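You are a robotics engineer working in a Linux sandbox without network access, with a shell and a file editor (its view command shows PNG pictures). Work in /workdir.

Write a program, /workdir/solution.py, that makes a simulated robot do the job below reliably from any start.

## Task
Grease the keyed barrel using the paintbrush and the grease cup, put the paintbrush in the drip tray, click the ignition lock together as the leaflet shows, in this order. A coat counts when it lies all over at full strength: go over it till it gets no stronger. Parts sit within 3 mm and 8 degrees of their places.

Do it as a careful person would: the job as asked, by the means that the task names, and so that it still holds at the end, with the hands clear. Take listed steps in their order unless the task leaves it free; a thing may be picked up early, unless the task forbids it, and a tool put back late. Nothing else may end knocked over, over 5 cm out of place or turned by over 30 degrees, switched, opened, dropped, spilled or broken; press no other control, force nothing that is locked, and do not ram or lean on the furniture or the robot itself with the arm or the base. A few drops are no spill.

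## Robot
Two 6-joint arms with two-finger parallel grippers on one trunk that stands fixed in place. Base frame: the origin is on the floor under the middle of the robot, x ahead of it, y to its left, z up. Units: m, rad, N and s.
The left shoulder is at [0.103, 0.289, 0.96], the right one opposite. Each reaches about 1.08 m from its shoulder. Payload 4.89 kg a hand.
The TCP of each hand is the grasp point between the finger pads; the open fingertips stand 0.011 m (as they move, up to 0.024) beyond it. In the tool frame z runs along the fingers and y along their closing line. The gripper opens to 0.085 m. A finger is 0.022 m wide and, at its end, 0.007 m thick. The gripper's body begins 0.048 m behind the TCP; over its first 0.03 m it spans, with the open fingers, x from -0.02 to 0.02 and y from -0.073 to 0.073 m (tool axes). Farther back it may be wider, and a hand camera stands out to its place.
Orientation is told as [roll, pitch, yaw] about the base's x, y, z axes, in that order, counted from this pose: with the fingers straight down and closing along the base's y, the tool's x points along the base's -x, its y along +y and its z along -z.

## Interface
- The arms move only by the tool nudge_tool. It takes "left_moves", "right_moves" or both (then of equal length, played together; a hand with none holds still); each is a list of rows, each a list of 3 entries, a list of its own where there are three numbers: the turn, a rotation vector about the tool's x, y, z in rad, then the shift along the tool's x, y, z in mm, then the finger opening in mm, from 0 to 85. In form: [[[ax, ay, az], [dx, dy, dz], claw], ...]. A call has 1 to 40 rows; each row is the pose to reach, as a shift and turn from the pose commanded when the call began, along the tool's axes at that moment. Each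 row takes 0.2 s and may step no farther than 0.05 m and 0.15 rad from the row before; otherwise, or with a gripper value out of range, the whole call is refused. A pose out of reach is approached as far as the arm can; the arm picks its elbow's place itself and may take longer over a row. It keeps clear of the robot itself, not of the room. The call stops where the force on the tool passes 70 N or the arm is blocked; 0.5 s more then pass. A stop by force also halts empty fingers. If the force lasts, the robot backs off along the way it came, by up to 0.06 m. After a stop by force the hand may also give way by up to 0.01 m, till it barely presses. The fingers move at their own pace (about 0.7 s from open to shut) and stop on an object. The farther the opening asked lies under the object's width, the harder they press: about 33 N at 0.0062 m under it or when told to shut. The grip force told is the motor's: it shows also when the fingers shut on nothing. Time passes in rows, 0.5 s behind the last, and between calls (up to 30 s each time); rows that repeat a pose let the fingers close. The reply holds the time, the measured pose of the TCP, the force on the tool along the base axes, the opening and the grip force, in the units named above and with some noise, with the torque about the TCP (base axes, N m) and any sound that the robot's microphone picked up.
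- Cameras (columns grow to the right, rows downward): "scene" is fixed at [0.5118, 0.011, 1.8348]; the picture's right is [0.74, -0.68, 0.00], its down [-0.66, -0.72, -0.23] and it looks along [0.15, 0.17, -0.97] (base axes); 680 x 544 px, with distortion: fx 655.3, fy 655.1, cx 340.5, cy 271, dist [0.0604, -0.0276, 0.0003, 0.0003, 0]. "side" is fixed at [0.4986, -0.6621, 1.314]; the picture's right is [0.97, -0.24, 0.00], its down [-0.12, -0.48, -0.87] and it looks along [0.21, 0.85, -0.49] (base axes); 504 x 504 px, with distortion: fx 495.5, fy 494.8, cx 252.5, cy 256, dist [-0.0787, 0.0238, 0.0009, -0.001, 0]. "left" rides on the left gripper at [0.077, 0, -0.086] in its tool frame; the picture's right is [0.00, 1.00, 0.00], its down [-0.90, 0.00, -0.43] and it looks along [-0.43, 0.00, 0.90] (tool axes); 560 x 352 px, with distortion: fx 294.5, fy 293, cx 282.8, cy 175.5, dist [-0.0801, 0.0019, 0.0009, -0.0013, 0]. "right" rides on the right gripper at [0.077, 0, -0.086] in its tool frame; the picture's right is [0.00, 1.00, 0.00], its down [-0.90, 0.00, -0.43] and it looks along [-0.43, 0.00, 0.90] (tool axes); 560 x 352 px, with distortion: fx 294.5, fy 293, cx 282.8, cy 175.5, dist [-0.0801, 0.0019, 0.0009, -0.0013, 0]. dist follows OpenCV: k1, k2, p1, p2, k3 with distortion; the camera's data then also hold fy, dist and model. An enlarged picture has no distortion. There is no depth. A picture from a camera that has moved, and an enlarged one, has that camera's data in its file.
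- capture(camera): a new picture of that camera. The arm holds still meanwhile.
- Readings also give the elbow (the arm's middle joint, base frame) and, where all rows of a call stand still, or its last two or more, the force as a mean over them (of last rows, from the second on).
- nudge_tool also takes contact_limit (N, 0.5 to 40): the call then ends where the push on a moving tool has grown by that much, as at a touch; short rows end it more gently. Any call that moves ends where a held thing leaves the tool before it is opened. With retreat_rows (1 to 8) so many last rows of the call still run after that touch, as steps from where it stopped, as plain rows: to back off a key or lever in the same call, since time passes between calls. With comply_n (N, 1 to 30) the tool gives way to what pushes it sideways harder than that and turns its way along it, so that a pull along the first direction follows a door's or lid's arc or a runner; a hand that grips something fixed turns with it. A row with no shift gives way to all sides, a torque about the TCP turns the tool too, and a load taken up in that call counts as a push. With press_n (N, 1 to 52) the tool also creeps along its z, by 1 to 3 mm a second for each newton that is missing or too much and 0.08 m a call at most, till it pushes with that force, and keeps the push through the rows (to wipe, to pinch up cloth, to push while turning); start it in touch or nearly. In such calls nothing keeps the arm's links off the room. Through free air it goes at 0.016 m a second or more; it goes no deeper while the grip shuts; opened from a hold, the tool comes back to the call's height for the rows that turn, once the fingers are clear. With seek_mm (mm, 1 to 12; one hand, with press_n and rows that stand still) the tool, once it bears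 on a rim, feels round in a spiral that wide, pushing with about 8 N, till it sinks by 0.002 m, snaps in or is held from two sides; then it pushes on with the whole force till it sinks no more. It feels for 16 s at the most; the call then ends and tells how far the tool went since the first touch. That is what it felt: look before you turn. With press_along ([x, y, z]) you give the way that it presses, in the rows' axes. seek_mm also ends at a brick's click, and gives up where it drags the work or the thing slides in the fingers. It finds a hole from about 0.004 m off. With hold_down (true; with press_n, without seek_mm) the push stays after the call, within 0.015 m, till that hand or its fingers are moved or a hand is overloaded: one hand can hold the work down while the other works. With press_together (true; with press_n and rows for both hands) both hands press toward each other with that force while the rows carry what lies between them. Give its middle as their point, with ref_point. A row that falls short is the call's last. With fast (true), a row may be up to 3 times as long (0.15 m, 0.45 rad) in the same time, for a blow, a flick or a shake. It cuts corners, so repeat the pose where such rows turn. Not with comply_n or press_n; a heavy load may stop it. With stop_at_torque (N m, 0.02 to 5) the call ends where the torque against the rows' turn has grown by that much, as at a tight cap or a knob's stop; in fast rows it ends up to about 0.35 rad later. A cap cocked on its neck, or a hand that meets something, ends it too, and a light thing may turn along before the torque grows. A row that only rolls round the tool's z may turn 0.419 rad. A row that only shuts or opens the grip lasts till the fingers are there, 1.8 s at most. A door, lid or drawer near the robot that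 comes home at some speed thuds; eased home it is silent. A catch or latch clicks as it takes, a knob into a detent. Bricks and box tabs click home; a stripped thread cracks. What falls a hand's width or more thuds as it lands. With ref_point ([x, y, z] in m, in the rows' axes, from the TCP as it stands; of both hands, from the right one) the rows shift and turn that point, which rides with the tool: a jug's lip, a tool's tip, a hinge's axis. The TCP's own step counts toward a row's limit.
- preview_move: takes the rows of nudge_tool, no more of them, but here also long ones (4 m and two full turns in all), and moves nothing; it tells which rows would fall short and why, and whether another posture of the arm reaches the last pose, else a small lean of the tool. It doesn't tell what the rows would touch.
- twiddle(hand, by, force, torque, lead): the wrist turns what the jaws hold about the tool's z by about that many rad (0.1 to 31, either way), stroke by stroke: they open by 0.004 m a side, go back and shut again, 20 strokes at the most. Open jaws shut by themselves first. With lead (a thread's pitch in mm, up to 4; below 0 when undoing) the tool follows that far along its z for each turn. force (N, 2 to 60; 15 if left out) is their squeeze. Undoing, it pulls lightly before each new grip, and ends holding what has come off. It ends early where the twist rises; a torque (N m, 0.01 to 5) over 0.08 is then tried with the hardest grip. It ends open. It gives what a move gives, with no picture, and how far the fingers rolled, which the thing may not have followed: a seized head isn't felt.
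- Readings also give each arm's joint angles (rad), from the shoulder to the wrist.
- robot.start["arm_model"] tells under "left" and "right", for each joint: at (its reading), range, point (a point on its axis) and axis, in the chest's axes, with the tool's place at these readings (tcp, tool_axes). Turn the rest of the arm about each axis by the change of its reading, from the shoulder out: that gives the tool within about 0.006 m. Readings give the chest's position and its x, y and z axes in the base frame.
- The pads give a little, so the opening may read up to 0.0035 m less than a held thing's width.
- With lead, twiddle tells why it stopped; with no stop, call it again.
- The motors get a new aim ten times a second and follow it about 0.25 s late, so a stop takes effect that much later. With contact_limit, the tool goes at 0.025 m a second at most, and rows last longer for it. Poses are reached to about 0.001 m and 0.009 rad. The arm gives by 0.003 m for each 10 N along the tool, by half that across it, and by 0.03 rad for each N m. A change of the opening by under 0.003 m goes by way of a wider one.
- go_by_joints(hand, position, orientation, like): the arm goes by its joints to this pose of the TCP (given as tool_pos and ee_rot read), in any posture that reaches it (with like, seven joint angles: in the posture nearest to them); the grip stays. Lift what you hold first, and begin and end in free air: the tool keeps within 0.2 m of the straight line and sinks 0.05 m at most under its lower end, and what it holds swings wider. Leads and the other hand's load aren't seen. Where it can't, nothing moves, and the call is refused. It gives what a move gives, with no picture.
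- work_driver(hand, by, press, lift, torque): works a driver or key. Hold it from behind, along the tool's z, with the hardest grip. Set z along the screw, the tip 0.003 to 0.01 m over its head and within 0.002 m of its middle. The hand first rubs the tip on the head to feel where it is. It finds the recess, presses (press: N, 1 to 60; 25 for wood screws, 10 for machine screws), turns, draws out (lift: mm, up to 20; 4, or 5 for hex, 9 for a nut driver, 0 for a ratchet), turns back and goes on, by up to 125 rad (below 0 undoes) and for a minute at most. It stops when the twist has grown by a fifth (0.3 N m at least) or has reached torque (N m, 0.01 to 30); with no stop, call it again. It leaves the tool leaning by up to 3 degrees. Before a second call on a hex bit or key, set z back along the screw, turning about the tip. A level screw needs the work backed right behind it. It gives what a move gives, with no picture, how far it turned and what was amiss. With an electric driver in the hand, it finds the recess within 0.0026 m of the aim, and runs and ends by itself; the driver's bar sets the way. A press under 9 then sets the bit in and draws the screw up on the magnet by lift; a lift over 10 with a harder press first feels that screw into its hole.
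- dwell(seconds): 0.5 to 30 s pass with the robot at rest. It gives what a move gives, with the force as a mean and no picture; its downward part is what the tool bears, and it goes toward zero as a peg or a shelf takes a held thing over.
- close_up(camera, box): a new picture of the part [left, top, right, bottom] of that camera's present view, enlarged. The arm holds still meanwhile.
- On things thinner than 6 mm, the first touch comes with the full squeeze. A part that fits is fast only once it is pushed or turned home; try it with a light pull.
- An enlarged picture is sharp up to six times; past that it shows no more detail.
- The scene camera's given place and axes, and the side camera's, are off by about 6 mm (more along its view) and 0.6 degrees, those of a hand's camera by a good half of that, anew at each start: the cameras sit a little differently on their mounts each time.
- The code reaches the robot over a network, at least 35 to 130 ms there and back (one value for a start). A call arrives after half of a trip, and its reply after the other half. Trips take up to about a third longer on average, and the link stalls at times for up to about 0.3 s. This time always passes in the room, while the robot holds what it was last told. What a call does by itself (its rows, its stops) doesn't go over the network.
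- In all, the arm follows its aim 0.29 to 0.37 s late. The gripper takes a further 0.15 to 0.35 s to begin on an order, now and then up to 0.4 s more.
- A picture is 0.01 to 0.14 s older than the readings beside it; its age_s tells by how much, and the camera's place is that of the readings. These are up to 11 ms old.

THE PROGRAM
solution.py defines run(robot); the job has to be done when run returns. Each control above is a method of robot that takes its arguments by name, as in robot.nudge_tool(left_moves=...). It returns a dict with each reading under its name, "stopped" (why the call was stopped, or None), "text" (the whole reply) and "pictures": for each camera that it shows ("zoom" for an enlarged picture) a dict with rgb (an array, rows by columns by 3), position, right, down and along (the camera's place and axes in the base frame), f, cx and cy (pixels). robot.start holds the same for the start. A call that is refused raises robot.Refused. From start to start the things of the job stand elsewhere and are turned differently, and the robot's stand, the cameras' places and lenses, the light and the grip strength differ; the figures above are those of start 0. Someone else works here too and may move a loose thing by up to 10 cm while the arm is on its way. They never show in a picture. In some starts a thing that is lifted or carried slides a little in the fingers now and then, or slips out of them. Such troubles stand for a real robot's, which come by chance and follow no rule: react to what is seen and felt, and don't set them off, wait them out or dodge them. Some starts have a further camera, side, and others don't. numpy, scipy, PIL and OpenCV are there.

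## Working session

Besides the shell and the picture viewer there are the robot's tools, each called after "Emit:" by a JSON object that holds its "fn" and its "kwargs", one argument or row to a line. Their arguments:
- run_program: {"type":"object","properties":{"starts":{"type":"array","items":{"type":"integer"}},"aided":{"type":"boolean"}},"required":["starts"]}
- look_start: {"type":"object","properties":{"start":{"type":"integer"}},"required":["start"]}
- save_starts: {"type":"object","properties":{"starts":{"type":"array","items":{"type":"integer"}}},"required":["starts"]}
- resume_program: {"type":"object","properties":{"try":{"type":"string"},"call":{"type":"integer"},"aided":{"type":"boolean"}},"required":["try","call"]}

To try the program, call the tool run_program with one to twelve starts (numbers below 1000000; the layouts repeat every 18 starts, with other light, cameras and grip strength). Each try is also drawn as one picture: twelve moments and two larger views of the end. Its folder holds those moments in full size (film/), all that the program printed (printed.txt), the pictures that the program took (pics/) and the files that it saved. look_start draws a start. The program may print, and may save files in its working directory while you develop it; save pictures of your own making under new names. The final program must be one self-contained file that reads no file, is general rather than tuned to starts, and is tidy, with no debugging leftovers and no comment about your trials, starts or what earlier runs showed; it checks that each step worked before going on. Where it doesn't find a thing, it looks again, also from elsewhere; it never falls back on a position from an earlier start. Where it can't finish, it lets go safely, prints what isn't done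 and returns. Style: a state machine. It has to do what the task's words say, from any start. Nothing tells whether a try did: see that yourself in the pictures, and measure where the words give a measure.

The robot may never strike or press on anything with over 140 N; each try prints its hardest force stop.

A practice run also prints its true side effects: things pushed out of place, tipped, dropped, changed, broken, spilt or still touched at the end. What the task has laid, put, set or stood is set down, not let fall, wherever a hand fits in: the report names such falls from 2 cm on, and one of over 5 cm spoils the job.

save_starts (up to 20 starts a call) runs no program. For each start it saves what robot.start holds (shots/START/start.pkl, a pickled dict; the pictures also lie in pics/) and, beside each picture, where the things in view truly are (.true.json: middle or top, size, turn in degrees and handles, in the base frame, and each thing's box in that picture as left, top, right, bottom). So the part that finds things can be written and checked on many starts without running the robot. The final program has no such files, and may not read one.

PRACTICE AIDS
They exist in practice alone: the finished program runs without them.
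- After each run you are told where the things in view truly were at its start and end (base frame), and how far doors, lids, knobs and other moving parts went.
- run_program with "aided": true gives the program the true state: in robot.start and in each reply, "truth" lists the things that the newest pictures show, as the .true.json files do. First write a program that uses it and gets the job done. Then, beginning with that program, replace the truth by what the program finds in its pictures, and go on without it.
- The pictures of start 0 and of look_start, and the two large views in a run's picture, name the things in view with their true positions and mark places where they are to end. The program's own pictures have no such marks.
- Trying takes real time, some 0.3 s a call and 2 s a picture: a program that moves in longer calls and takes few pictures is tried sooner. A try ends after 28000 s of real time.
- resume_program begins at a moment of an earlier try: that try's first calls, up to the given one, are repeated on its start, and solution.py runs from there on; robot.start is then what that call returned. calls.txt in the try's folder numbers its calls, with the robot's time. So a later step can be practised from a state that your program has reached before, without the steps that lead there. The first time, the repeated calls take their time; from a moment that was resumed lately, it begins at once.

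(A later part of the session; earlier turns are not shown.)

```bash
cd /workdir; ls; wc -l src/*.py tools/*.py; cat src/00_head.py src/10_arm.py
```

```text
data
pics
runs
shots
solution.py
src
start0
tmp
tools
    98 src/00_head.py
   170 src/10_arm.py
   132 src/20_shapes.py
   170 src/30_models.py
   244 src/40_vision.py
    66 src/45_rig.py
   138 src/50_bench.py
   208 src/55_plan.py
    40 src/60_pilot.py
   175 src/65_eyes.py
   146 src/70_hands.py
   109 src/75_painter.py
   124 src/80_job.py
    80 tools/base.py
    16 tools/coat.py
    58 tools/collect.py
    75 tools/dev.py
    44 tools/dev_old.py
    10 tools/ds.py
    15 tools/e1.py
    32 tools/e2.py
    30 tools/e3.py
    31 tools/e4.py
    40 tools/e5.py
    42 tools/e6.py
    13 tools/e7.py
    12 tools/e8.py
    74 tools/lib.py
     4 tools/m1.py
    14 tools/mont.py
    17 tools/rect.py
     7 tools/strip.py
  2434 total
"""Grease the keyed barrel, lay the brush in the drip tray, click the ignition lock together.

Lengths are in mm, angles in rad, and poses are 4 x 4 matrices in the base frame.
"""
import itertools
import math
from dataclasses import dataclass
from enum import Enum, auto
from functools import cached_property, lru_cache, reduce

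import cv2
import numpy as np
from scipy.spatial.transform import Rotation

DEG = np.pi / 180
UP = np.array([0.0, 0.0, 1.0])


class Trouble(Exception):
    """A step did not work out."""


# ---------------------------------------------------------------- geometry

def unit(v):
    v = np.asarray(v, float)
    return v / np.sqrt((v * v).sum(axis=-1, keepdims=True) + 1e-24)


def norm(v):
    return math.hypot(*v)


def cross(a, b):
    return np.array([a[1] * b[2] - a[2] * b[1], a[2] * b[0] - a[0] * b[2], a[0] * b[1] - a[1] * b[0]])


def wrap(angle):
    return (angle + np.pi) % (2 * np.pi) - np.pi


def turn(vector):
    return cv2.Rodrigues(np.asarray(vector, float))[0]


def turn_vector(R):
    return Rotation.from_matrix(R[:3, :3]).as_rotvec()


def spin(angle):
    return turn(UP * angle)


def swing(a, b):
    """The shortest rotation that takes direction a to direction b."""
    return turn(unit(cross(a, b)) * angle_between(a, b))


def angle_between(a, b):
    return math.atan2(norm(cross(a, b)), np.dot(a, b))


def level(angle):
    return np.array([math.cos(angle), math.sin(angle), 0.0])


def bearing(v):
    return math.atan2(v[1], v[0])


def frame(position=(0, 0, 0), R=np.eye(3)):
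    T = np.eye(4)
    T[:3, :3], T[:3, 3] = R, position
    return T


def inverse(T):
    return frame(-T[:3, :3].T @ T[:3, 3], T[:3, :3].T)


def carry(T, points):
    return np.asarray(points, float) @ T[:3, :3].T + T[:3, 3]


def shifted(T, offset):
    return frame(T[:3, 3] + offset, T[:3, :3])


def nudged(T, step):
    """T turned about its own origin by step[3:] and shifted by step[:3]."""
    return frame(T[:3, 3] + step[:3], turn(step[3:]) @ T[:3, :3])


def difference(T, start):
    """The step that nudges start onto T."""
    return np.r_[T[:3, 3] - start[:3, 3], turn_vector(T[:3, :3] @ start[:3, :3].T)]


# ---------------------------------------------------------------- arms

FINGERS_DOWN = np.diag([-1.0, 1.0, -1.0])
ROLL_RANGE = 166 * DEG
REACH_SPARE = 9.0
WIDE = 85.0


def tip_length(opening):
    """How far the fingertips stand beyond the TCP."""
    return np.interp(opening, [0, 15, 30, 50, 68, 85], [24.0, 24.1, 23.5, 20.9, 16.9, 10.9])


def hand_axes(yaw, lean=0.0, towards=0.0):
    """Fingers down at this yaw, then swung by lean so that they point towards a bearing."""
    return turn(level(towards - np.pi / 2) * lean) @ spin(yaw) @ FINGERS_DOWN


@dataclass
class Load:
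    """What a hand holds, where it sits in the tool's frame, and the width that it is held by."""
    thing: "Thing"
    seat: np.ndarray
    width: float


class Arm:
    """One arm: its readings, its reach and its moves."""

    def __init__(self, rig, side):
        self.rig, self.side = rig, side
        model = rig.robot.start["arm_model"][side]
        joints = 1000 * np.array(model["point"])
        across = np.array(model["axis"][1])
        self.shoulder = joints[0] + 1000 * np.array(rig.readings["chest position"])
        self.offset = float((joints[6] - joints[0]) @ across)
        flat = joints - np.outer(joints @ across, across)
        self.span = norm(flat[3] - flat[1]) + norm(flat[4] - flat[3])
        wrist = joints[5] + across * ((joints[6] - joints[5]) @ across)
        self.wrist_link = abs(float((joints[6] - joints[5]) @ model["axis"][5]))
        self.hand_length = float((1000 * np.array(model["tcp"]) - wrist) @ model["tool_axes"][2])
        self.outward = np.sign(self.shoulder[1])
        self.rest = frame(self.shoulder + (340, 140 * self.outward, 60), hand_axes(20 * DEG * self.outward))
        self.aim, self.jaw, self.load = self.pose, min(WIDE, self.opening), None

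    def reading(self, name):
        return np.array(self.rig.readings[f"{self.side}_{name}"], float)

    @property
    def pose(self):
        axes = Rotation.from_euler("xyz", self.reading("ee_rot")).as_matrix() @ FINGERS_DOWN
        return frame(1000 * self.reading("tool_pos"), axes)

    @property
    def opening(self):
        return 1000 * float(self.reading("gripper_width"))

    @property
    def carried(self):
        return self.pose @ self.load.seat

    def wrist(self, T):
        """For a hand pose: the middle of the wrist, the link that leads to it, and the bearing of the arm."""
        middle = T[:3, 3] - self.hand_length * T[:3, 2]
        out = middle - self.shoulder
        heading = bearing(out) - math.asin(max(-1.0, min(1.0, self.offset / norm(out[:2]))))
        return middle, unit(cross(T[:3, 2], level(heading + np.pi / 2))), heading

    def joints(self, T):
        """The middles of the three wrist joints."""
        middle, link, heading = self.wrist(T)
        second = middle - self.wrist_link * link
        return np.array([middle, second, second - self.offset * level(heading + np.pi / 2)])

    def spare(self, T):
        """How much reach is left at a hand pose."""
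        stretch = norm(self.joints(T)[2] - self.shoulder)
        return min(self.span - stretch, stretch - 220)

    def roll(self, T):
        link = self.wrist(T)[1]
        return math.atan2(-T[:3, 1] @ link, -T[:3, 0] @ link)

    def reaches(self, T):
        return self.spare(T) > REACH_SPARE and abs(self.roll(T)) < ROLL_RANGE

    def heading(self, point):
        return self.wrist(frame(point, FINGERS_DOWN))[2]

    def room(self, T, other):
        """About how far this arm, at a hand pose, stays from the other arm as that stands."""
        def balls(arm, pose):
            joints = arm.joints(pose)
            forearm = joints[2] + np.outer((90, 180), unit(arm.shoulder + 300 * UP - joints[2]))
            return np.vstack([carry(pose, [(0, 0, -5), (0, 0, -65), (80, 0, -100), (0, 0, -150)]), joints, forearm])

        radii = np.array([40, 72, 30, 48, 55, 55, 60, 60, 60])
        apart = np.linalg.norm(balls(self, T)[:, None] - balls(other, other.aim), axis=2)
        return float((apart - radii - radii[:, None]).min())

    def split(self, T):
        """Position, lean vector and a yaw that is unwrapped as the wrist can take it."""
        lean = swing(-UP, T[:3, 2])
        yaw, near = bearing(-(lean.T @ T[:3, 0])), self.wrist(T)[2] + self.roll(T)
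        return np.r_[T[:3, 3], turn_vector(lean), near + wrap(yaw - near)]

    @staticmethod
    def join(v):
        return frame(v[:3], turn(v[3:6]) @ spin(v[6]) @ FINGERS_DOWN)

    def steps(self, way, step, swivel=0.14):
        """Poses, a step or a swivel apart, from the present aim through the poses of the way."""
        poses, last = [], self.split(self.aim)
        for goal in map(self.split, way):
            change = goal - last
            count = max(1, math.ceil(max(norm(change[:3]) / step, (norm(change[3:6]) + abs(change[6])) / swivel)))
            poses += [self.join(last + change * k / count) for k in range(1, count + 1)]
            last = goal
        return poses

    def drawn_in(self, T):
        """The pose drawn towards the shoulder as far as the reach needs."""
        for _ in range(30):
            if self.spare(T) > REACH_SPARE / 2:
                break
            T = shifted(T, -4 * level(bearing(T[:3, 3] - self.shoulder)))
        return T

    def play(self, poses, **options):
        """Runs the poses as rows. Tells whether a touch ended them; any other hitch is a Trouble."""
        feeling = bool({"contact_limit", "press_n"} & set(options))
        for first in range(0, len(poses), 40):
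            batch = poses[first:first + 40]
            local = [inverse(self.aim) @ T for T in batch]
            rows = [[turn_vector(T).tolist(), T[:3, 3].tolist(), float(self.jaw)] for T in local]
            stopped = self.rig.call("nudge_tool", **{self.side + "_moves": rows}, **options)["stopped"]
            error = difference(self.pose, batch[-1])
            arrived = not stopped and "press_n" not in options and norm(error[:3]) < 3 and norm(error[3:]) < 0.03
            self.aim = nudged(batch[-1], 0.25 * error) if arrived else self.pose
            self.rig.check_loads()
            if not feeling and (stopped or norm(error[:3]) > 8):
                raise Trouble(f"the {self.side} arm did not arrive: {stopped or 'it fell short'}")
            if stopped:
                return True
        return False

    def move(self, *way, step=45.0, **options):
        return self.play(self.steps(way, step), **options)

    def feel(self, goal, limit, step=2.0):
        """Creeps towards the goal; tells whether it touched something on the way."""
        return self.move(goal, step=step, contact_limit=limit)

    def press(self, way, force, rows=4, **options):
        along = self.aim[:3, :3].T @ way
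        self.play([self.aim] * rows, press_n=force, press_along=along.tolist(), **options)

    def settle(self, goal, within=0.5):
        """Small corrections till the measured pose is near the goal."""
        for _ in range(3):
            error = difference(goal, self.pose)
            if norm(error[:3]) < within:
                break
            self.move(nudged(self.aim, 0.8 * error))

    def set_jaw(self, opening):
        self.jaw = opening
        self.play([self.aim])
```

```bash
cd /workdir; cat src/20_shapes.py src/30_models.py
```

```text
# ---------------------------------------------------------------- shapes

def line_samples(a, b, pitch):
    """Points and tangents along a straight edge."""
    a, b = np.asarray(a, float), np.asarray(b, float)
    count = int(round(norm(b - a) / pitch))
    return np.hstack([a + np.outer(np.arange(count) + 0.5, b - a) / max(count, 1), np.tile(unit(b - a), (count, 1))])


def arc_samples(centre, radius, first, sweep, pitch):
    """Points and tangents along a level arc."""
    count = int(round(radius * sweep / pitch))
    angles = first + sweep * (np.arange(count) + 0.5) / max(count, 1)
    c, s = np.cos(angles), np.sin(angles)
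    return np.c_[centre + radius * np.c_[c, s, 0 * c], -s, c, 0 * c]


@dataclass
class Round:
    """An upright cylinder, or a cone if it has another radius at its top."""
    radius: float
    low: float
    high: float
    top: float = None
    at: tuple = (0.0, 0.0)

    def radius_at(self, z):
        if self.top is None:
            return self.radius
        return self.radius + (self.top - self.radius) * np.clip((z - self.low) / (self.high - self.low), 0, 1)

    def bounds(self):
        r = max(self.radius, self.top or 0)
        return [self.at[0] - r, self.at[1] - r, self.low], [self.at[0] + r, self.at[1] + r, self.high]

    def distance(self, p):
        across = np.sqrt((p[0] - self.at[0]) ** 2 + (p[1] - self.at[1]) ** 2) - self.radius_at(p[2])
        return np.maximum(across, np.maximum(self.low - p[2], p[2] - self.high))

    def edges(self, pitch):
        return np.vstack([arc_samples([*self.at, z], self.radius_at(z), 0, 2 * np.pi, pitch)
                          for z in {self.low, self.high}])

    def flanks(self, eye, pitch):
        """The two lines at which the wall turns away from the eye."""
        foot = np.array([*self.at, 0.0])
        half = np.arccos(self.radius / max(self.radius, norm((eye - foot)[:2])))
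        ways = [level(bearing(eye - foot) + sign * half) for sign in (1, -1)]
        ends = [[foot + self.radius_at(z) * way + z * UP for z in (self.low, self.high)] for way in ways]
        return np.vstack([line_samples(a, b, pitch) for a, b in ends])


class Block:
    """A box between pairs of x, y and z; its corners are rounded about the given axis."""

    def __init__(self, x, y, z, rounded=0.5, axis=2):
        self.limits, self.rounded = np.transpose([x, y, z]).astype(float), rounded
        self.order = np.roll([0, 1, 2], 2 - axis)
        self.back = np.r_[np.argsort(self.order), np.argsort(self.order) + 3]
        (x0, y0, self.low), (x1, y1, self.high) = self.limits[:, self.order] + np.outer([1, -1], [rounded, rounded, 0])
        self.corners = np.array([(x1, y1, 0), (x0, y1, 0), (x0, y0, 0), (x1, y0, 0)])

    def bounds(self):
        return self.limits

    def distance(self, p):
        low, high = self.limits.tolist()
        a, b, c = (np.maximum(low[k] - p[k], p[k] - high[k]) for k in self.order)
        corner = np.sqrt(np.maximum(a + self.rounded, 0) ** 2 + np.maximum(b + self.rounded, 0) ** 2)
        return np.maximum(np.where(corner > 0, corner - self.rounded, np.maximum(a, b)), c)

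    def edges(self, pitch):
        samples = []
        for z, k in itertools.product({self.low, self.high}, range(4)):
            out, corner = self.rounded * level(k * np.pi / 2), self.corners[k] + z * UP
            samples += [line_samples(self.corners[k - 1] + z * UP + out, corner + out, pitch),
                        arc_samples(corner, self.rounded, k * np.pi / 2, np.pi / 2, pitch)]
        return np.vstack(samples)[:, self.back]

    def flanks(self, eye, pitch):
        """The two corners at which the wall turns away from the eye."""
        sight, samples = bearing(eye[self.order] - self.corners.mean(axis=0)), []
        for side in (sight + np.pi / 2, sight - np.pi / 2):
            foot = self.corners[int(side // (np.pi / 2)) % 4] + self.rounded * level(side)
            samples.append(line_samples(foot + self.low * UP, foot + self.high * UP, pitch))
        return np.vstack(samples)[:, self.back]


class Shape:
    """A body made of solids less hollows, with marks drawn on it."""
    SIGHT = np.geomspace(1.0, 70.0, 22)[:, None, None]

    def __init__(self, solids, hollows=(), marks=(), pitch=1.3):
        self.solids, self.hollows, self.marks, self.pitch = solids, hollows, marks, pitch
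        samples = np.vstack([piece.edges(pitch) for piece in (*solids, *hollows)])
        self.samples = np.vstack([samples[self.on_corner(samples)]] + [m.edges(pitch) for m in marks])
        corners = np.vstack([piece.bounds() for piece in solids])
        self.low, self.high = corners.min(axis=0), corners.max(axis=0)
        self.middle, self.radius = (self.low + self.high) / 2, norm(self.high - self.low) / 2

    @cached_property
    def body(self):
        """Points spread through the inside."""
        axes = (np.arange(a + 0.4, b, 1.5 * self.pitch) for a, b in zip(self.low, self.high))
        grid = np.stack(np.meshgrid(*axes), axis=-1).reshape(-1, 3)
        return grid[self.distance(grid) < 0]

    def distance(self, points):
        """About how far the points lie outside the body."""
        p = np.ascontiguousarray(np.moveaxis(points, -1, 0), np.float32)
        outside = reduce(np.minimum, (piece.distance(p) for piece in self.solids))
        return reduce(np.maximum, (-piece.distance(p) for piece in self.hollows), outside)

    def on_corner(self, samples):
        first = unit(np.cross(samples[:, 3:], np.where(abs(samples[:, 5:]) > 0.5, level(0), UP)))
        second = np.cross(samples[:, 3:], first)
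        angles = (np.arange(16) + 0.5)[:, None, None] * np.pi / 8
        around = samples[:, :3] + 0.3 * (np.cos(angles) * first + np.sin(angles) * second)
        return ~np.isin(np.sum(self.distance(around) < 0, axis=0), (0, 8, 16))

    def hides(self, points, eye):
        return self.distance(points + self.SIGHT * unit(eye - points)).min(axis=0) < -0.2

    def outline(self, eye):
        """Points and tangents of the edges that show from this place in the body's frame."""
        samples = np.vstack([self.samples] + [piece.flanks(eye, self.pitch) for piece in self.solids])
        sight = unit(eye - samples[:, :3])
        broadside = np.abs(np.sum(sight * samples[:, 3:], axis=1)) < 0.95
        samples = samples[broadside & ~self.hides(samples[:, :3], eye)]
        return samples[:, :3], samples[:, 3:]


# ---------------------------------------------------------------- the things of the job

def screws(x, y, z, middle=(0, 0)):
    return [Round(3.6, z, z, at=(middle[0] + a * x, middle[1] + b * y)) for a in (1, -1) for b in (1, -1)]


BENCH_HEIGHT = 740.0

# The fixtures, in the frame of the nest: its origin lies on the bench under the pocket.
SOCKET_AT = (-20.0, -88.7)
NEST = Shape([Block((-46.4, 46.5), (-52.5, 52.5), (0.6, 9.7), 2), Block((-27.2, 25.5), (-25.4, 25.4), (9.7, 18), 5)],
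             [Round(16.9, 9.7, 18), Block((-27.2, 0), (-8, 8), (9.7, 18))],
             [Block((31, 40.3), (-31.5, 31.5), (10.3, 10.3))] + screws(39.5, 46, 10.4), pitch=2.0)
SOCKET = Shape([Block((-48, 8), (-116.2, -61.0), (0, 8), 2), Round(10.6, 8, 21, at=SOCKET_AT)],
               [Round(6.9, 8, 21, at=SOCKET_AT)], screws(21.5, 21.5, 8.3, SOCKET_AT))
BOARDS = Shape([Block((-80, 68), (70, 237), (0, 8), 2), Block((50, 300), (268, 430), (0, 8), 2),
                Block((-144.5, -105), (-150, 18), (0, 8), 2),
                Block((-137, -113), (-8.5, 0.5), (8, 28), 2), Block((-137, -113), (-134, -125), (8, 28), 2)],
               [Block((-129.5, -120.5), (-150, 15), (20.6, 50))],
               screws(67.5, 77, 8.3, (-6, 154)) + screws(13.5, 77.5, 8.3, (-125, -66)), pitch=2.5)
FIXTURES = (NEST, SOCKET, BOARDS)
STATION = Shape(*([piece for shape in FIXTURES for piece in getattr(shape, kind)]
                  for kind in ("solids", "hollows", "marks")), pitch=3.0)

BRUSH_ON_REST = frame((-125, 53.6, 25), turn([90 * DEG, 0, 0]))

# What the hands keep clear of besides: the bench, the leaflet behind the work and the next station's kit.
TABLE = Shape([Block((-215, 400), (-900, 900), (-30, 0))], pitch=100)
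BACKDROP = Shape([Block((0, 600), (-260, 250), (-100, 0))], pitch=100)
BACKDROP_AT = frame((165, 0, 0), turn([0, -58 * DEG, 0]))
NEXT_STATION = Shape([Block((75, 300), (295, 600), (0, 24)), Block((225, 400), (270, 600), (0, 85))], pitch=100)

# The loose things, each standing on the origin, turned as it is to end.
BASE = Shape([Round(16.2, 0.5, 24), Block((-27.3, -14), (-6.8, 6.8), (1.5, 11.6)),
              Block((-31, -27), (-4, 4), (4.5, 8.5))],
             [Round(11.5, 14, 23), Round(11.5, 23, 24, top=12.5)])
ROTOR = Shape([Round(9.8, 0, 1.9, top=11), Round(11, 1.9, 18)], [Round(6.5, 14, 17), Round(6.5, 17, 18, top=7.5)],
              [Round(11, 5, 5)])
RING = Shape([Round(14, 0, 8)], [Round(11.5, 0, 7.2), Round(11.5, 7.2, 8, top=12.3)])
HOUSING = Shape([Round(19.6, 0, 16.8), Round(12.2, 16.8, 41.6), Block((-7, 7), (-32.3, 32.3), (11, 12.8), 3)],
                [Round(16.8, 0, 13), Round(7.1, 13, 40), Round(7.1, 40, 41.6, top=8.2),
                 Round(3.2, 11, 12.8, at=(0, 26)), Round(3.2, 11, 12.8, at=(0, -26))])
CAP = Shape([Round(15.1, 0, 11)], [Round(12.6, 0, 8), Round(8.1, 8, 9.8), Round(8.1, 9.8, 11, top=9.3)])
BARREL = Shape([Round(6.5, 2.5, 29.3), Round(7.5, 29.3, 32.8), Block((-2.2, 2.2), (-1.2, 1.2), (0, 2.5)),
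                Block((-11.1, 11.1), (-2.9, 2.9), (36.5, 58.5), 5.5, axis=1)])
CUP = Shape([Round(42, 0, 52, top=44.3)], [Round(42, 38, 80, top=45.9)], [Round(43.3, 52, 52)], pitch=2.5)
TRAY = Shape([Block((-29, 29), (-149, 149), (2, 14), 10)], [Block((-26, 26), (-146, 146), (4, 40), 8)],
             [Block((-26, 26), (-146, 146), (14, 14), 8)], pitch=3.0)
BRUSH = Shape([Round(4.2, 0, 18), Round(4, 18, 48), Round(4.4, 48, 261, top=2.4)], pitch=2.0)


@lru_cache(maxsize=None)
def hand_shape(opening):
    """The gripper with its camera, in the tool's frame."""
    tip, solids = tip_length(opening), []
    for side, (width, inner, outer, back, front) in itertools.product((1, -1), (
            (11, 0, 7, 37, 0), (7.5, 7, 14, 40, 6.5), (14, 1, 32, 56, 39), (14, 1, 42, 72, 56))):
        across = sorted(side * (opening / 2 + np.array([inner, outer])))
        solids.append(Block((-width, width), across, (tip - back, tip - front), 2, axis=1))
    solids += [Block((-20, 20), (-70, 70), (-95, -52), 12, axis=0), Round(38, -200, -100),
               Block((-55, -31), (-18, 18), (-122, -82)), Block((62, 98), (-16, 16), (-126, -82), 12, axis=1)]
    return Shape(solids, pitch=3.5)


UPRIGHT, LYING, INVERTED = 0.0, 90 * DEG, 180 * DEG


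@dataclass(eq=False)
class Grip:
    """A way to hold a thing: across a width, between two heights, at one of these yaws."""
    width: float
    low: float
    high: float
    yaws: np.ndarray
    cost: float = 0.0


@dataclass(eq=False)
class Thing:
    """A loose thing: how it looks and is held, and where it is believed to be."""
    name: str
    shape: Shape
    colour: tuple               # its tint against that of the bench
    spread: tuple
    period: float = 0.0         # the yaw after which it looks the same; 0 if it is round
    step: float = 30 * DEG      # how far apart the turns are that a search tries
    usual: tuple = (UPRIGHT,)   # the tilts at which it mostly rests
    rare: tuple = ()
    faintest: float = 0.1       # the least score that it has in the overview where it is
    warm_at: float = None       # a height at which it is redder than as far from its other end
    grips: tuple = ()
    seat: float = None          # the height of its foot in the finished lock
    mate: int = None            # which of the parts guides it there, if not the nest
    snaps: bool = False
    pose: np.ndarray = None
    last_seen: np.ndarray = None

    @property
    def middle(self):
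        return carry(self.pose, self.shape.middle)

    @property
    def points(self):
        return self.shape.samples[:, :3]

    def lose(self):
        self.last_seen, self.pose = self.middle, None

    def attitudes(self, tilts, roll):
        """The turns that it may have at these tilts; off the vertical, a roll apart about its axis."""
        for tilt in tilts:
            headings = np.arange(0, 359 * DEG, self.step / max(np.sin(tilt), 1e-3))
            yaws = np.arange(0, max(self.period - DEG, DEG), self.step if len(headings) == 1 else roll)
            for heading, yaw in itertools.product(headings, yaws):
                yield turn(level(heading) * tilt) @ spin(heading + yaw)

    def placed(self, middle, attitude):
        return frame(middle - attitude @ self.shape.middle, attitude)

    def right_way_round(self, pose, views):
        """The pose, turned end for end if the thing's colours say so."""
        def warmth(height):
            found = []
            for view in views:
                facing = bearing(carry(inverse(pose), view.eye)) + np.linspace(-1, 1, 9)
                points = [self.shape.high[0] * level(angle) + (height + rise) * UP
                          for angle in facing for rise in (-1, 0, 1)]
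                found.append(tint(view.colours(carry(pose, points))) @ (0, 1, -1))
            return np.mean(found)

        length = self.shape.high[2]
        if self.warm_at is not None and warmth(length - self.warm_at) > warmth(self.warm_at) + 0.03:
            return pose @ frame(length * UP, turn([np.pi, 0, 0]))
        return pose


ANY_YAW = np.arange(0, 360, 15) * DEG
FACETS = np.arange(11.25, 360, 22.5) * DEG
KEY_FLATS = Grip(6.4, 38, 58, np.array([0, 180]) * DEG)
KEY_EDGES = Grip(22.6, 42, 53, np.array([90, 270]) * DEG, cost=1.0)
HANDLE = Grip(8.0, 83, 110, ANY_YAW)
HANDLE_MIDDLE = Grip(7.6, 110, 160, ANY_YAW)


def lock_parts():
    """The parts in the order of the leaflet."""
    return [
        Thing("switch base", BASE, (-1.15, 0.1, 0.13), (0.5, 0.09, 0.12), 360 * DEG, 24 * DEG,
              rare=(LYING, INVERTED), grips=(Grip(32.4, 1, 24, FACETS),), seat=10),
        Thing("contact rotor", ROTOR, (0.2, 0.13, 0.06), (0.4, 0.06, 0.06), usual=(UPRIGHT, LYING),
              rare=(INVERTED,), warm_at=3.5, grips=(Grip(22, 2, 18, ANY_YAW),), seat=24, mate=0),
        Thing("detent ring", RING, (-0.3, 0.3, -0.65), (0.5, 0.17, 0.45),
              rare=(LYING, INVERTED), grips=(Grip(28, 0, 8, ANY_YAW),), seat=34, mate=1),
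        Thing("ignition housing", HOUSING, (-0.3, 0.06, 0.12), (0.9, 0.05, 0.06), 180 * DEG, 20 * DEG,
              rare=(LYING, INVERTED), grips=(Grip(24.4, 17, 41.5, FACETS), Grip(39.2, 0, 16.5, FACETS, cost=1.5)),
              seat=29, mate=0, snaps=True),
        Thing("face cap", CAP, (-0.1, 0.12, 0.06), (0.8, 0.06, 0.06),
              rare=(LYING, INVERTED), grips=(Grip(30.2, 0, 11, ANY_YAW),), seat=63, mate=3, snaps=True),
        Thing("keyed barrel", BARREL, (-0.85, 0.07, 0.1), (0.5, 0.08, 0.1), 180 * DEG, 20 * DEG,
              usual=(UPRIGHT, LYING), grips=(KEY_FLATS, KEY_EDGES), seat=39, mate=3, snaps=True)]


def grease_kit():
    """The cup, the tray and the brush."""
    return [Thing("grease cup", CUP, (-0.75, 0.22, -0.65), (0.6, 0.25, 0.5), faintest=0.4),
            Thing("drip tray", TRAY, (-0.05, 0.09, 0.1), (0.6, 0.06, 0.07), 180 * DEG, 3 * DEG, faintest=0.4),
            Thing("paintbrush", BRUSH, (-0.1, 0.33, -1.1), (0.5, 0.2, 0.7), step=3 * DEG, usual=(LYING,),
                  warm_at=226, grips=(HANDLE,))]
```

```bash
cd /workdir; cat src/40_vision.py src/45_rig.py
```

```text
# ---------------------------------------------------------------- pictures

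FINE = (2, 1.3, 0.8, 0.6, 0.6)      # how far a fit that starts close looks for edges, round by round


def camera_pose(picture):
    return frame(1000 * np.array(picture["position"]),
                 np.transpose([picture["right"], picture["down"], picture["along"]]))


def sample(image, pixels):
    flat = np.asarray(pixels, np.float32).reshape(len(pixels), -1, 2)
    values = cv2.remap(image, flat, None, cv2.INTER_LINEAR, borderMode=cv2.BORDER_REPLICATE)
    return values.reshape(*pixels.shape[:-1], -1)


def tint(rgb):
    """Brightness, redness and blueness on a log scale."""
    tone = np.log(rgb + 8)
    return np.stack([tone.mean(axis=-1), tone[..., 0] - tone[..., 1], tone[..., 2] - tone[..., 1]], axis=-1)


class View:
    """An undistorted picture and the pose of its camera."""

    def __init__(self, picture, pose, distance):
        self.pose, self.f, self.distance = pose, picture["f"], distance
        self.centre = np.array([picture["cx"], picture["cy"]])
        self.rgb = np.asarray(picture["rgb"], np.float32)
        self.size = np.array(self.rgb.shape[1::-1])
        self.tone = cv2.GaussianBlur(np.log(self.rgb + 25), (0, 0), 0.9)
        self.grains = {}

    @property
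    def eye(self):
        return self.pose[:3, 3]

    def grain(self, shrink):
        """The direction of the edges, as a vector at twice its angle that saturates with contrast."""
        if shrink not in self.grains:
            tone = cv2.resize(self.tone, None, fx=shrink, fy=shrink, interpolation=cv2.INTER_AREA)
            gx, gy = (cv2.Sobel(tone, -1, dx, 1 - dx, scale=1 / 8) for dx in (1, 0))
            xx, yy, xy = (np.sum(a * b, axis=2) for a, b in ((gx, gx), (gy, gy), (gx, gy)))
            grain = np.dstack([xx - yy, 2 * xy]) / (xx + yy + 0.04 ** 2)[..., None]
            self.grains[shrink] = cv2.GaussianBlur(grain, (0, 0), 0.8)
        return self.grains[shrink]

    def on_level(self, pixels, height):
        """Where the rays through these pixels meet a level plane."""
        flat = (np.asarray(pixels, float) - self.centre) / self.f
        rays = np.concatenate([flat, np.ones_like(flat[..., :1])], axis=-1) @ self.pose[:3, :3].T
        return self.eye + rays * (height - self.eye[2]) / rays[..., 2:]

    def project(self, points):
        local = carry(inverse(self.pose), points)
        return self.centre + self.f * local[..., :2] / np.maximum(local[..., 2:], 1.0)

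    def shows(self, points, margin=3):
        pixels = self.project(points)
        return np.all((pixels > margin) & (pixels < self.size - margin), axis=-1)

    def colours(self, points):
        return sample(self.rgb, self.project(points))

    def edges(self, shape, pose, screens=()):
        """The shape's edge points in this picture, and the ways across the edges."""
        points, tangents = shape.outline(carry(inverse(pose), self.eye))
        points, tangents = carry(pose, points), tangents @ pose[:3, :3].T
        seen = self.shows(points)
        for screen, place in screens:
            seen &= ~screen.hides(carry(inverse(place), points), carry(inverse(place), self.eye))
        return points[seen], unit(np.cross(tangents, points - self.eye))[seen]

    def strokes(self, shape, pose, screens=()):
        """The pixels of the shape's edges and the grain that is expected at them."""
        points, across = self.edges(shape, pose, screens)
        pixels = self.project(points)
        normal = unit(self.project(points + 0.1 * across) - pixels)
        return pixels, np.c_[2 * normal[:, 0] ** 2 - 1, 2 * normal.prod(axis=1)]

    def shrink_for(self, shape, coarse=1.0):
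        return min(1.0, 2 * self.distance / self.f / shape.pitch / coarse)

    def support(self, shape, pose, screens=()):
        """For each edge point, from -1 to 1, how well the picture bears it out."""
        pixels, expected = self.strokes(shape, pose, screens)
        if len(pixels) < 10:
            return np.zeros(10)
        shrink = self.shrink_for(shape)
        return np.sum(sample(self.grain(shrink), (pixels + 0.5) * shrink - 0.5) * expected, axis=1)

    def search(self, shape, pose, radius, coarse=1.0, likeness=None, screens=()):
        """The pose slid level, by up to the radius, to where it suits the picture best; and its score.

        The score tells how well the edges agree and, given a map of that, how like the colour is.
        """
        pixels, expected = self.strokes(shape, pose, screens)
        if len(pixels) < 10:
            return pose, 0.0
        shrink, middle = self.shrink_for(shape, coarse), carry(pose, shape.middle)
        room = int(radius * shrink * self.f / norm(middle - self.eye))

        def overlap(image, scale, places, values):
            cells = np.round((places + 0.5) * shrink - 0.5).astype(int)
            low, size = cells.min(axis=0), np.ptp(cells, axis=0) + 1
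            template = np.zeros((size[1], size[0], *image.shape[2:]), np.float32)
            np.add.at(template, tuple((cells - low).T[::-1]), values)
            window = cv2.warpAffine(image, np.c_[scale * np.eye(2), room - low], tuple(map(int, size + 2 * room)))
            return cv2.matchTemplate(window, template, cv2.TM_CCORR) / len(places)

        scores = overlap(self.grain(shrink), 1.0, pixels, expected)
        if likeness is not None:
            scores *= overlap(likeness, shrink, self.project(carry(pose, shape.body)), 1.0)
        _, best, _, cell = cv2.minMaxLoc(scores)
        moved = self.on_level(self.project(middle) + (np.array(cell) - room) / shrink, middle[2])
        return shifted(pose, moved - middle), best

    def match(self, shape, pose, reach, screens=()):
        """For each edge point: the way across, how far off a picture edge lies, and its weight."""
        points, across = self.edges(shape, pose, screens)
        if len(points) == 0:
            return points, across, np.zeros(0), np.zeros(0)
        pixel = norm(points[0] - self.eye) / self.f
        step = max(0.5 * pixel, reach / 24)
        offsets = step * np.arange(-int(reach / step) - 2, int(reach / step) + 3)
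        lines = points[:, None] + offsets[:, None] * across[:, None]
        along = unit(np.cross(across, points - self.eye))[:, None] * max(pixel, 0.3)
        tone = sum(sample(self.tone, self.project(lines + k * along)) for k in (-1, 0, 1)) / 3
        slope = np.linalg.norm(tone[:, 2:] - tone[:, :-2], axis=2) * max(pixel, step) / (2 * step)
        left, middle, right = slope[:, :-2], slope[:, 1:-1], slope[:, 2:]
        strength = np.where((middle >= left) & (middle > right), middle / (middle + 0.06), 0)
        best = np.argmax(strength * np.exp(-1.5 * (offsets[2:-2] / reach) ** 2), axis=1)
        a, b, c, weight = (v[np.arange(len(best)), best] for v in (left, middle, right, strength))
        found = offsets[2:-2][best] + 0.5 * step * (c - a) / np.maximum(2 * b - a - c, 1e-6)
        return points, across, np.where(weight > 0, found, 0), weight ** 2


def overhead(views, low, high, height, scale):
    """One view straight down, between two corners of a level, from views that share their eye."""
    eye = views[0].eye
    xs, ys = np.arange(low[0], high[0], 1 / scale), np.arange(high[1], low[1], -1 / scale)
    ground = np.dstack([*np.meshgrid(xs, ys), np.full((len(ys), len(xs)), height)])
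    total, weight = 0.0, 1e-6
    for view in views:
        pixels = view.project(ground)
        inside = np.minimum(pixels, view.size - 1 - pixels).min(axis=2, keepdims=True)
        share = np.clip(inside, 1e-2, 40) ** 2 * view.f ** 4
        total, weight = total + share * sample(view.rgb, pixels), weight + share
    picture = dict(rgb=total / weight, f=scale * (eye[2] - height),
                   cx=scale * (eye[0] - xs[0]), cy=scale * (ys[0] - eye[1]))
    return View(picture, frame(eye, np.diag([1.0, -1.0, -1.0])), eye[2] - height)


def solve(jacobian, offsets, weights, scale, prior, pull):
    """A robust least-squares step that is drawn towards pull with the prior's stiffness."""
    errors = np.zeros(len(offsets))
    for _ in range(5):
        w = weights / (1 + (errors / scale) ** 2) / max(scale, 0.3) ** 2 / 8
        step = np.linalg.solve(jacobian.T @ (w[:, None] * jacobian) + prior,
                               jacobian.T @ (w * offsets) + prior @ pull)
        errors = offsets - jacobian @ step
    return step


def agreement(offsets, weights, reach):
    return float(np.mean(np.sqrt(weights) * np.exp(-(offsets / (0.6 * reach)) ** 2)))


def stiffness(shift, tilt, yaw, height=None):
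    """The prior of a pose that is known to within these spreads."""
    return np.diag(np.array([shift, shift, height or shift, tilt, tilt, yaw], float) ** -2.0)


def grip_stiffness(hand, pose):
    """The prior of a held thing, which slides and pivots on the pads but stays between them."""
    lever = carry(hand, (0, 0, 18)) - pose[:3, 3]
    at_pads = np.block([[np.eye(3), np.cross(np.eye(3), lever).T], [np.zeros((3, 3)), np.eye(3)]])
    scaled = np.kron(np.eye(2), hand[:3, :3].T) @ at_pads / np.array([[2.0], [0.7], [2.0], [0.02], [0.08], [0.08]])
    return scaled.T @ scaled


def fit(shape, guess, views, prior, reaches=(4, 3, 2, 1.3, 0.8, 0.6), screens=()):
    """Moves the shape onto the edges in the pictures; returns its pose and how well it agrees."""
    pose = guess
    for reach in reaches:
        found = [view.match(shape, pose, reach, screens) for view in views]
        points, across, offsets, weights = (np.concatenate(column) for column in zip(*found))
        if len(points) < 10:
            return guess, 0.0
        jacobian = np.hstack([across, np.cross(points - pose[:3, 3], across)])
        step = solve(jacobian, offsets, weights, 0.35 * reach, prior, difference(guess, pose))
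        pose = nudged(pose, step)
    return pose, agreement(offsets - jacobian @ step, weights, reach)


class Sighting:
    """A pose with the mean and the net sum of the support that some views give it."""

    def __init__(self, shape, pose, views, screens=()):
        support = np.concatenate([view.support(shape, pose, screens) for view in views])
        self.pose, self.score, self.evidence = pose, support.mean(), np.sum(support - 0.25)


def recognise(shape, guesses, views, radius, prior, screens=(), keep=3):
    """The best sighting of a shape that lies within the radius of one of the guessed poses."""
    tried = []
    for guess in guesses:
        middle, normal, pull, total = carry(guess, shape.middle), 0.003 * np.eye(3), np.zeros(3), 0.0
        for view in views:
            slid, value = view.search(shape, guess, radius, 1.5, screens=screens)
            shift = slid[:3, 3] - guess[:3, 3]
            ray = unit(middle + shift - view.eye)
            across = np.eye(3) - np.outer(ray, ray)
            normal, pull, total = normal + across, pull + across @ shift, total + value
        tried.append((total, shifted(guess, np.linalg.solve(normal, pull))))
    tried.sort(key=lambda entry: -entry[0])
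    poses = [fit(shape, pose, views, prior, screens=screens)[0] for _, pose in tried[:keep]]
    return max((Sighting(shape, pose, views, screens) for pose in poses), key=lambda seen: seen.evidence)


def calibrate(views, told, guess):
    """A hand camera's true mount and the nest's pose, from views of it at several hand poses."""
    hands = [view.pose @ inverse(told) for view in views]
    seen = [fit(NEST, view.search(NEST, guess, 20)[0], [view], stiffness(5, 0.005, 0.03))[0] for view in views]
    prior = np.diag(np.r_[np.diag(stiffness(3.5, 0.006, 0.006)), np.diag(stiffness(20, 0.0003, 0.1))])
    mount, nest = told, guess
    for reach in (2.0, 2.0, 1.3, 1.0, 0.8, 0.6, 0.6):
        found = []
        for view, hand, pose in zip(views, hands, seen):
            points, across, offsets, weights = view.match(NEST, pose, reach)
            expected = carry(view.pose @ inverse(hand @ mount) @ nest @ inverse(pose), points)
            of_mount = np.hstack([across @ hand[:3, :3], np.cross(points - view.eye, across) @ hand[:3, :3]])
            of_nest = np.hstack([across, np.cross(points - pose[:3, 3], across)])
            offsets = offsets + np.sum((points - expected) * across, axis=1)
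            found.append((np.hstack([-of_mount, of_nest]), offsets, weights))
        jacobian, offsets, weights = (np.concatenate(column) for column in zip(*found))
        step = solve(jacobian, offsets, weights, 0.35 * reach, prior,
                     np.r_[difference(told, mount), difference(guess, nest)])
        mount, nest = nudged(mount, step[:6]), nudged(nest, step[6:])
        if reach < 2:
            seen = [view.pose @ inverse(hand @ mount) @ nest for view, hand in zip(views, hands)]
    return mount, nest, agreement(offsets - jacobian @ step, weights, reach)


class Camera:
    """A fixed camera or a hand's camera, used through enlarged pictures."""

    def __init__(self, rig, name, arm=None):
        self.rig, self.name, self.arm = rig, name, arm
        self.lens = rig.robot.start["pictures"][name]
        self.mount = inverse(self.carrier) @ camera_pose(self.lens)
        self.bench_tint = None

    @property
    def carrier(self):
        return self.arm.pose if self.arm else np.eye(4)

    def hand_pose(self, point, distance, axes):
        """The hand pose with these axes that has the point straight ahead of the camera."""
        return frame(point - axes @ carry(self.mount, [0, 0, distance]), axes)

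    def look(self, point, half):
        """A view of what lies within half of the point."""
        local = carry(inverse(self.carrier @ self.mount), point)
        flat = local[:2] / max(local[2], 1.0)
        k1, k2 = self.lens.get("dist", (0, 0))[:2]
        r2 = min(flat @ flat, 1.2)
        middle = [self.lens["cx"], self.lens["cy"]] + self.lens["f"] * flat * (1 + k1 * r2 + k2 * r2 ** 2)
        size = np.array(self.lens["rgb"].shape[1::-1])
        extent = np.clip(half * self.lens["f"] / max(local[2], 1.0) / size[1], 1 / 12, 1 / 2) * size
        middle = np.clip(middle, extent, size - extent)
        box = [int(round(v)) for v in np.r_[middle - extent, middle + extent]]
        picture = self.rig.call("close_up", camera=self.name, box=box)["pictures"]["zoom"]
        return View(picture, self.carrier @ self.mount, norm(local))


class Rig:
    """The robot with its newest readings, its arms and its cameras."""

    def __init__(self, robot):
        self.robot, self.readings = robot, dict(robot.start)
        self.left, self.right = Arm(self, "left"), Arm(self, "right")
        self.arms = (self.left, self.right)
        for arm in self.arms:
            arm.camera = Camera(self, arm.side, arm)
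        self.scene = Camera(self, "scene")

    def other(self, arm):
        return self.left if arm is self.right else self.right

    def holder_of(self, thing):
        return next((arm for arm in self.arms if arm.load and arm.load.thing is thing), None)

    def call(self, name, **arguments):
        try:
            reply = getattr(self.robot, name)(**arguments)
        except self.robot.Refused as refusal:
            raise Trouble(f"{name} was refused: {refusal}") from refusal
        self.readings.update(reply)
        return reply

    def check_loads(self):
        for arm in self.arms:
            if arm.load and arm.opening < 0.5 * arm.load.width:
                thing = arm.load.thing
                thing.last_seen = np.r_[carry(arm.carried, thing.shape.middle)[:2], BENCH_HEIGHT + 20]
                arm.load = None
                raise Trouble(f"the {thing.name} slipped out of the {arm.side} hand")
```

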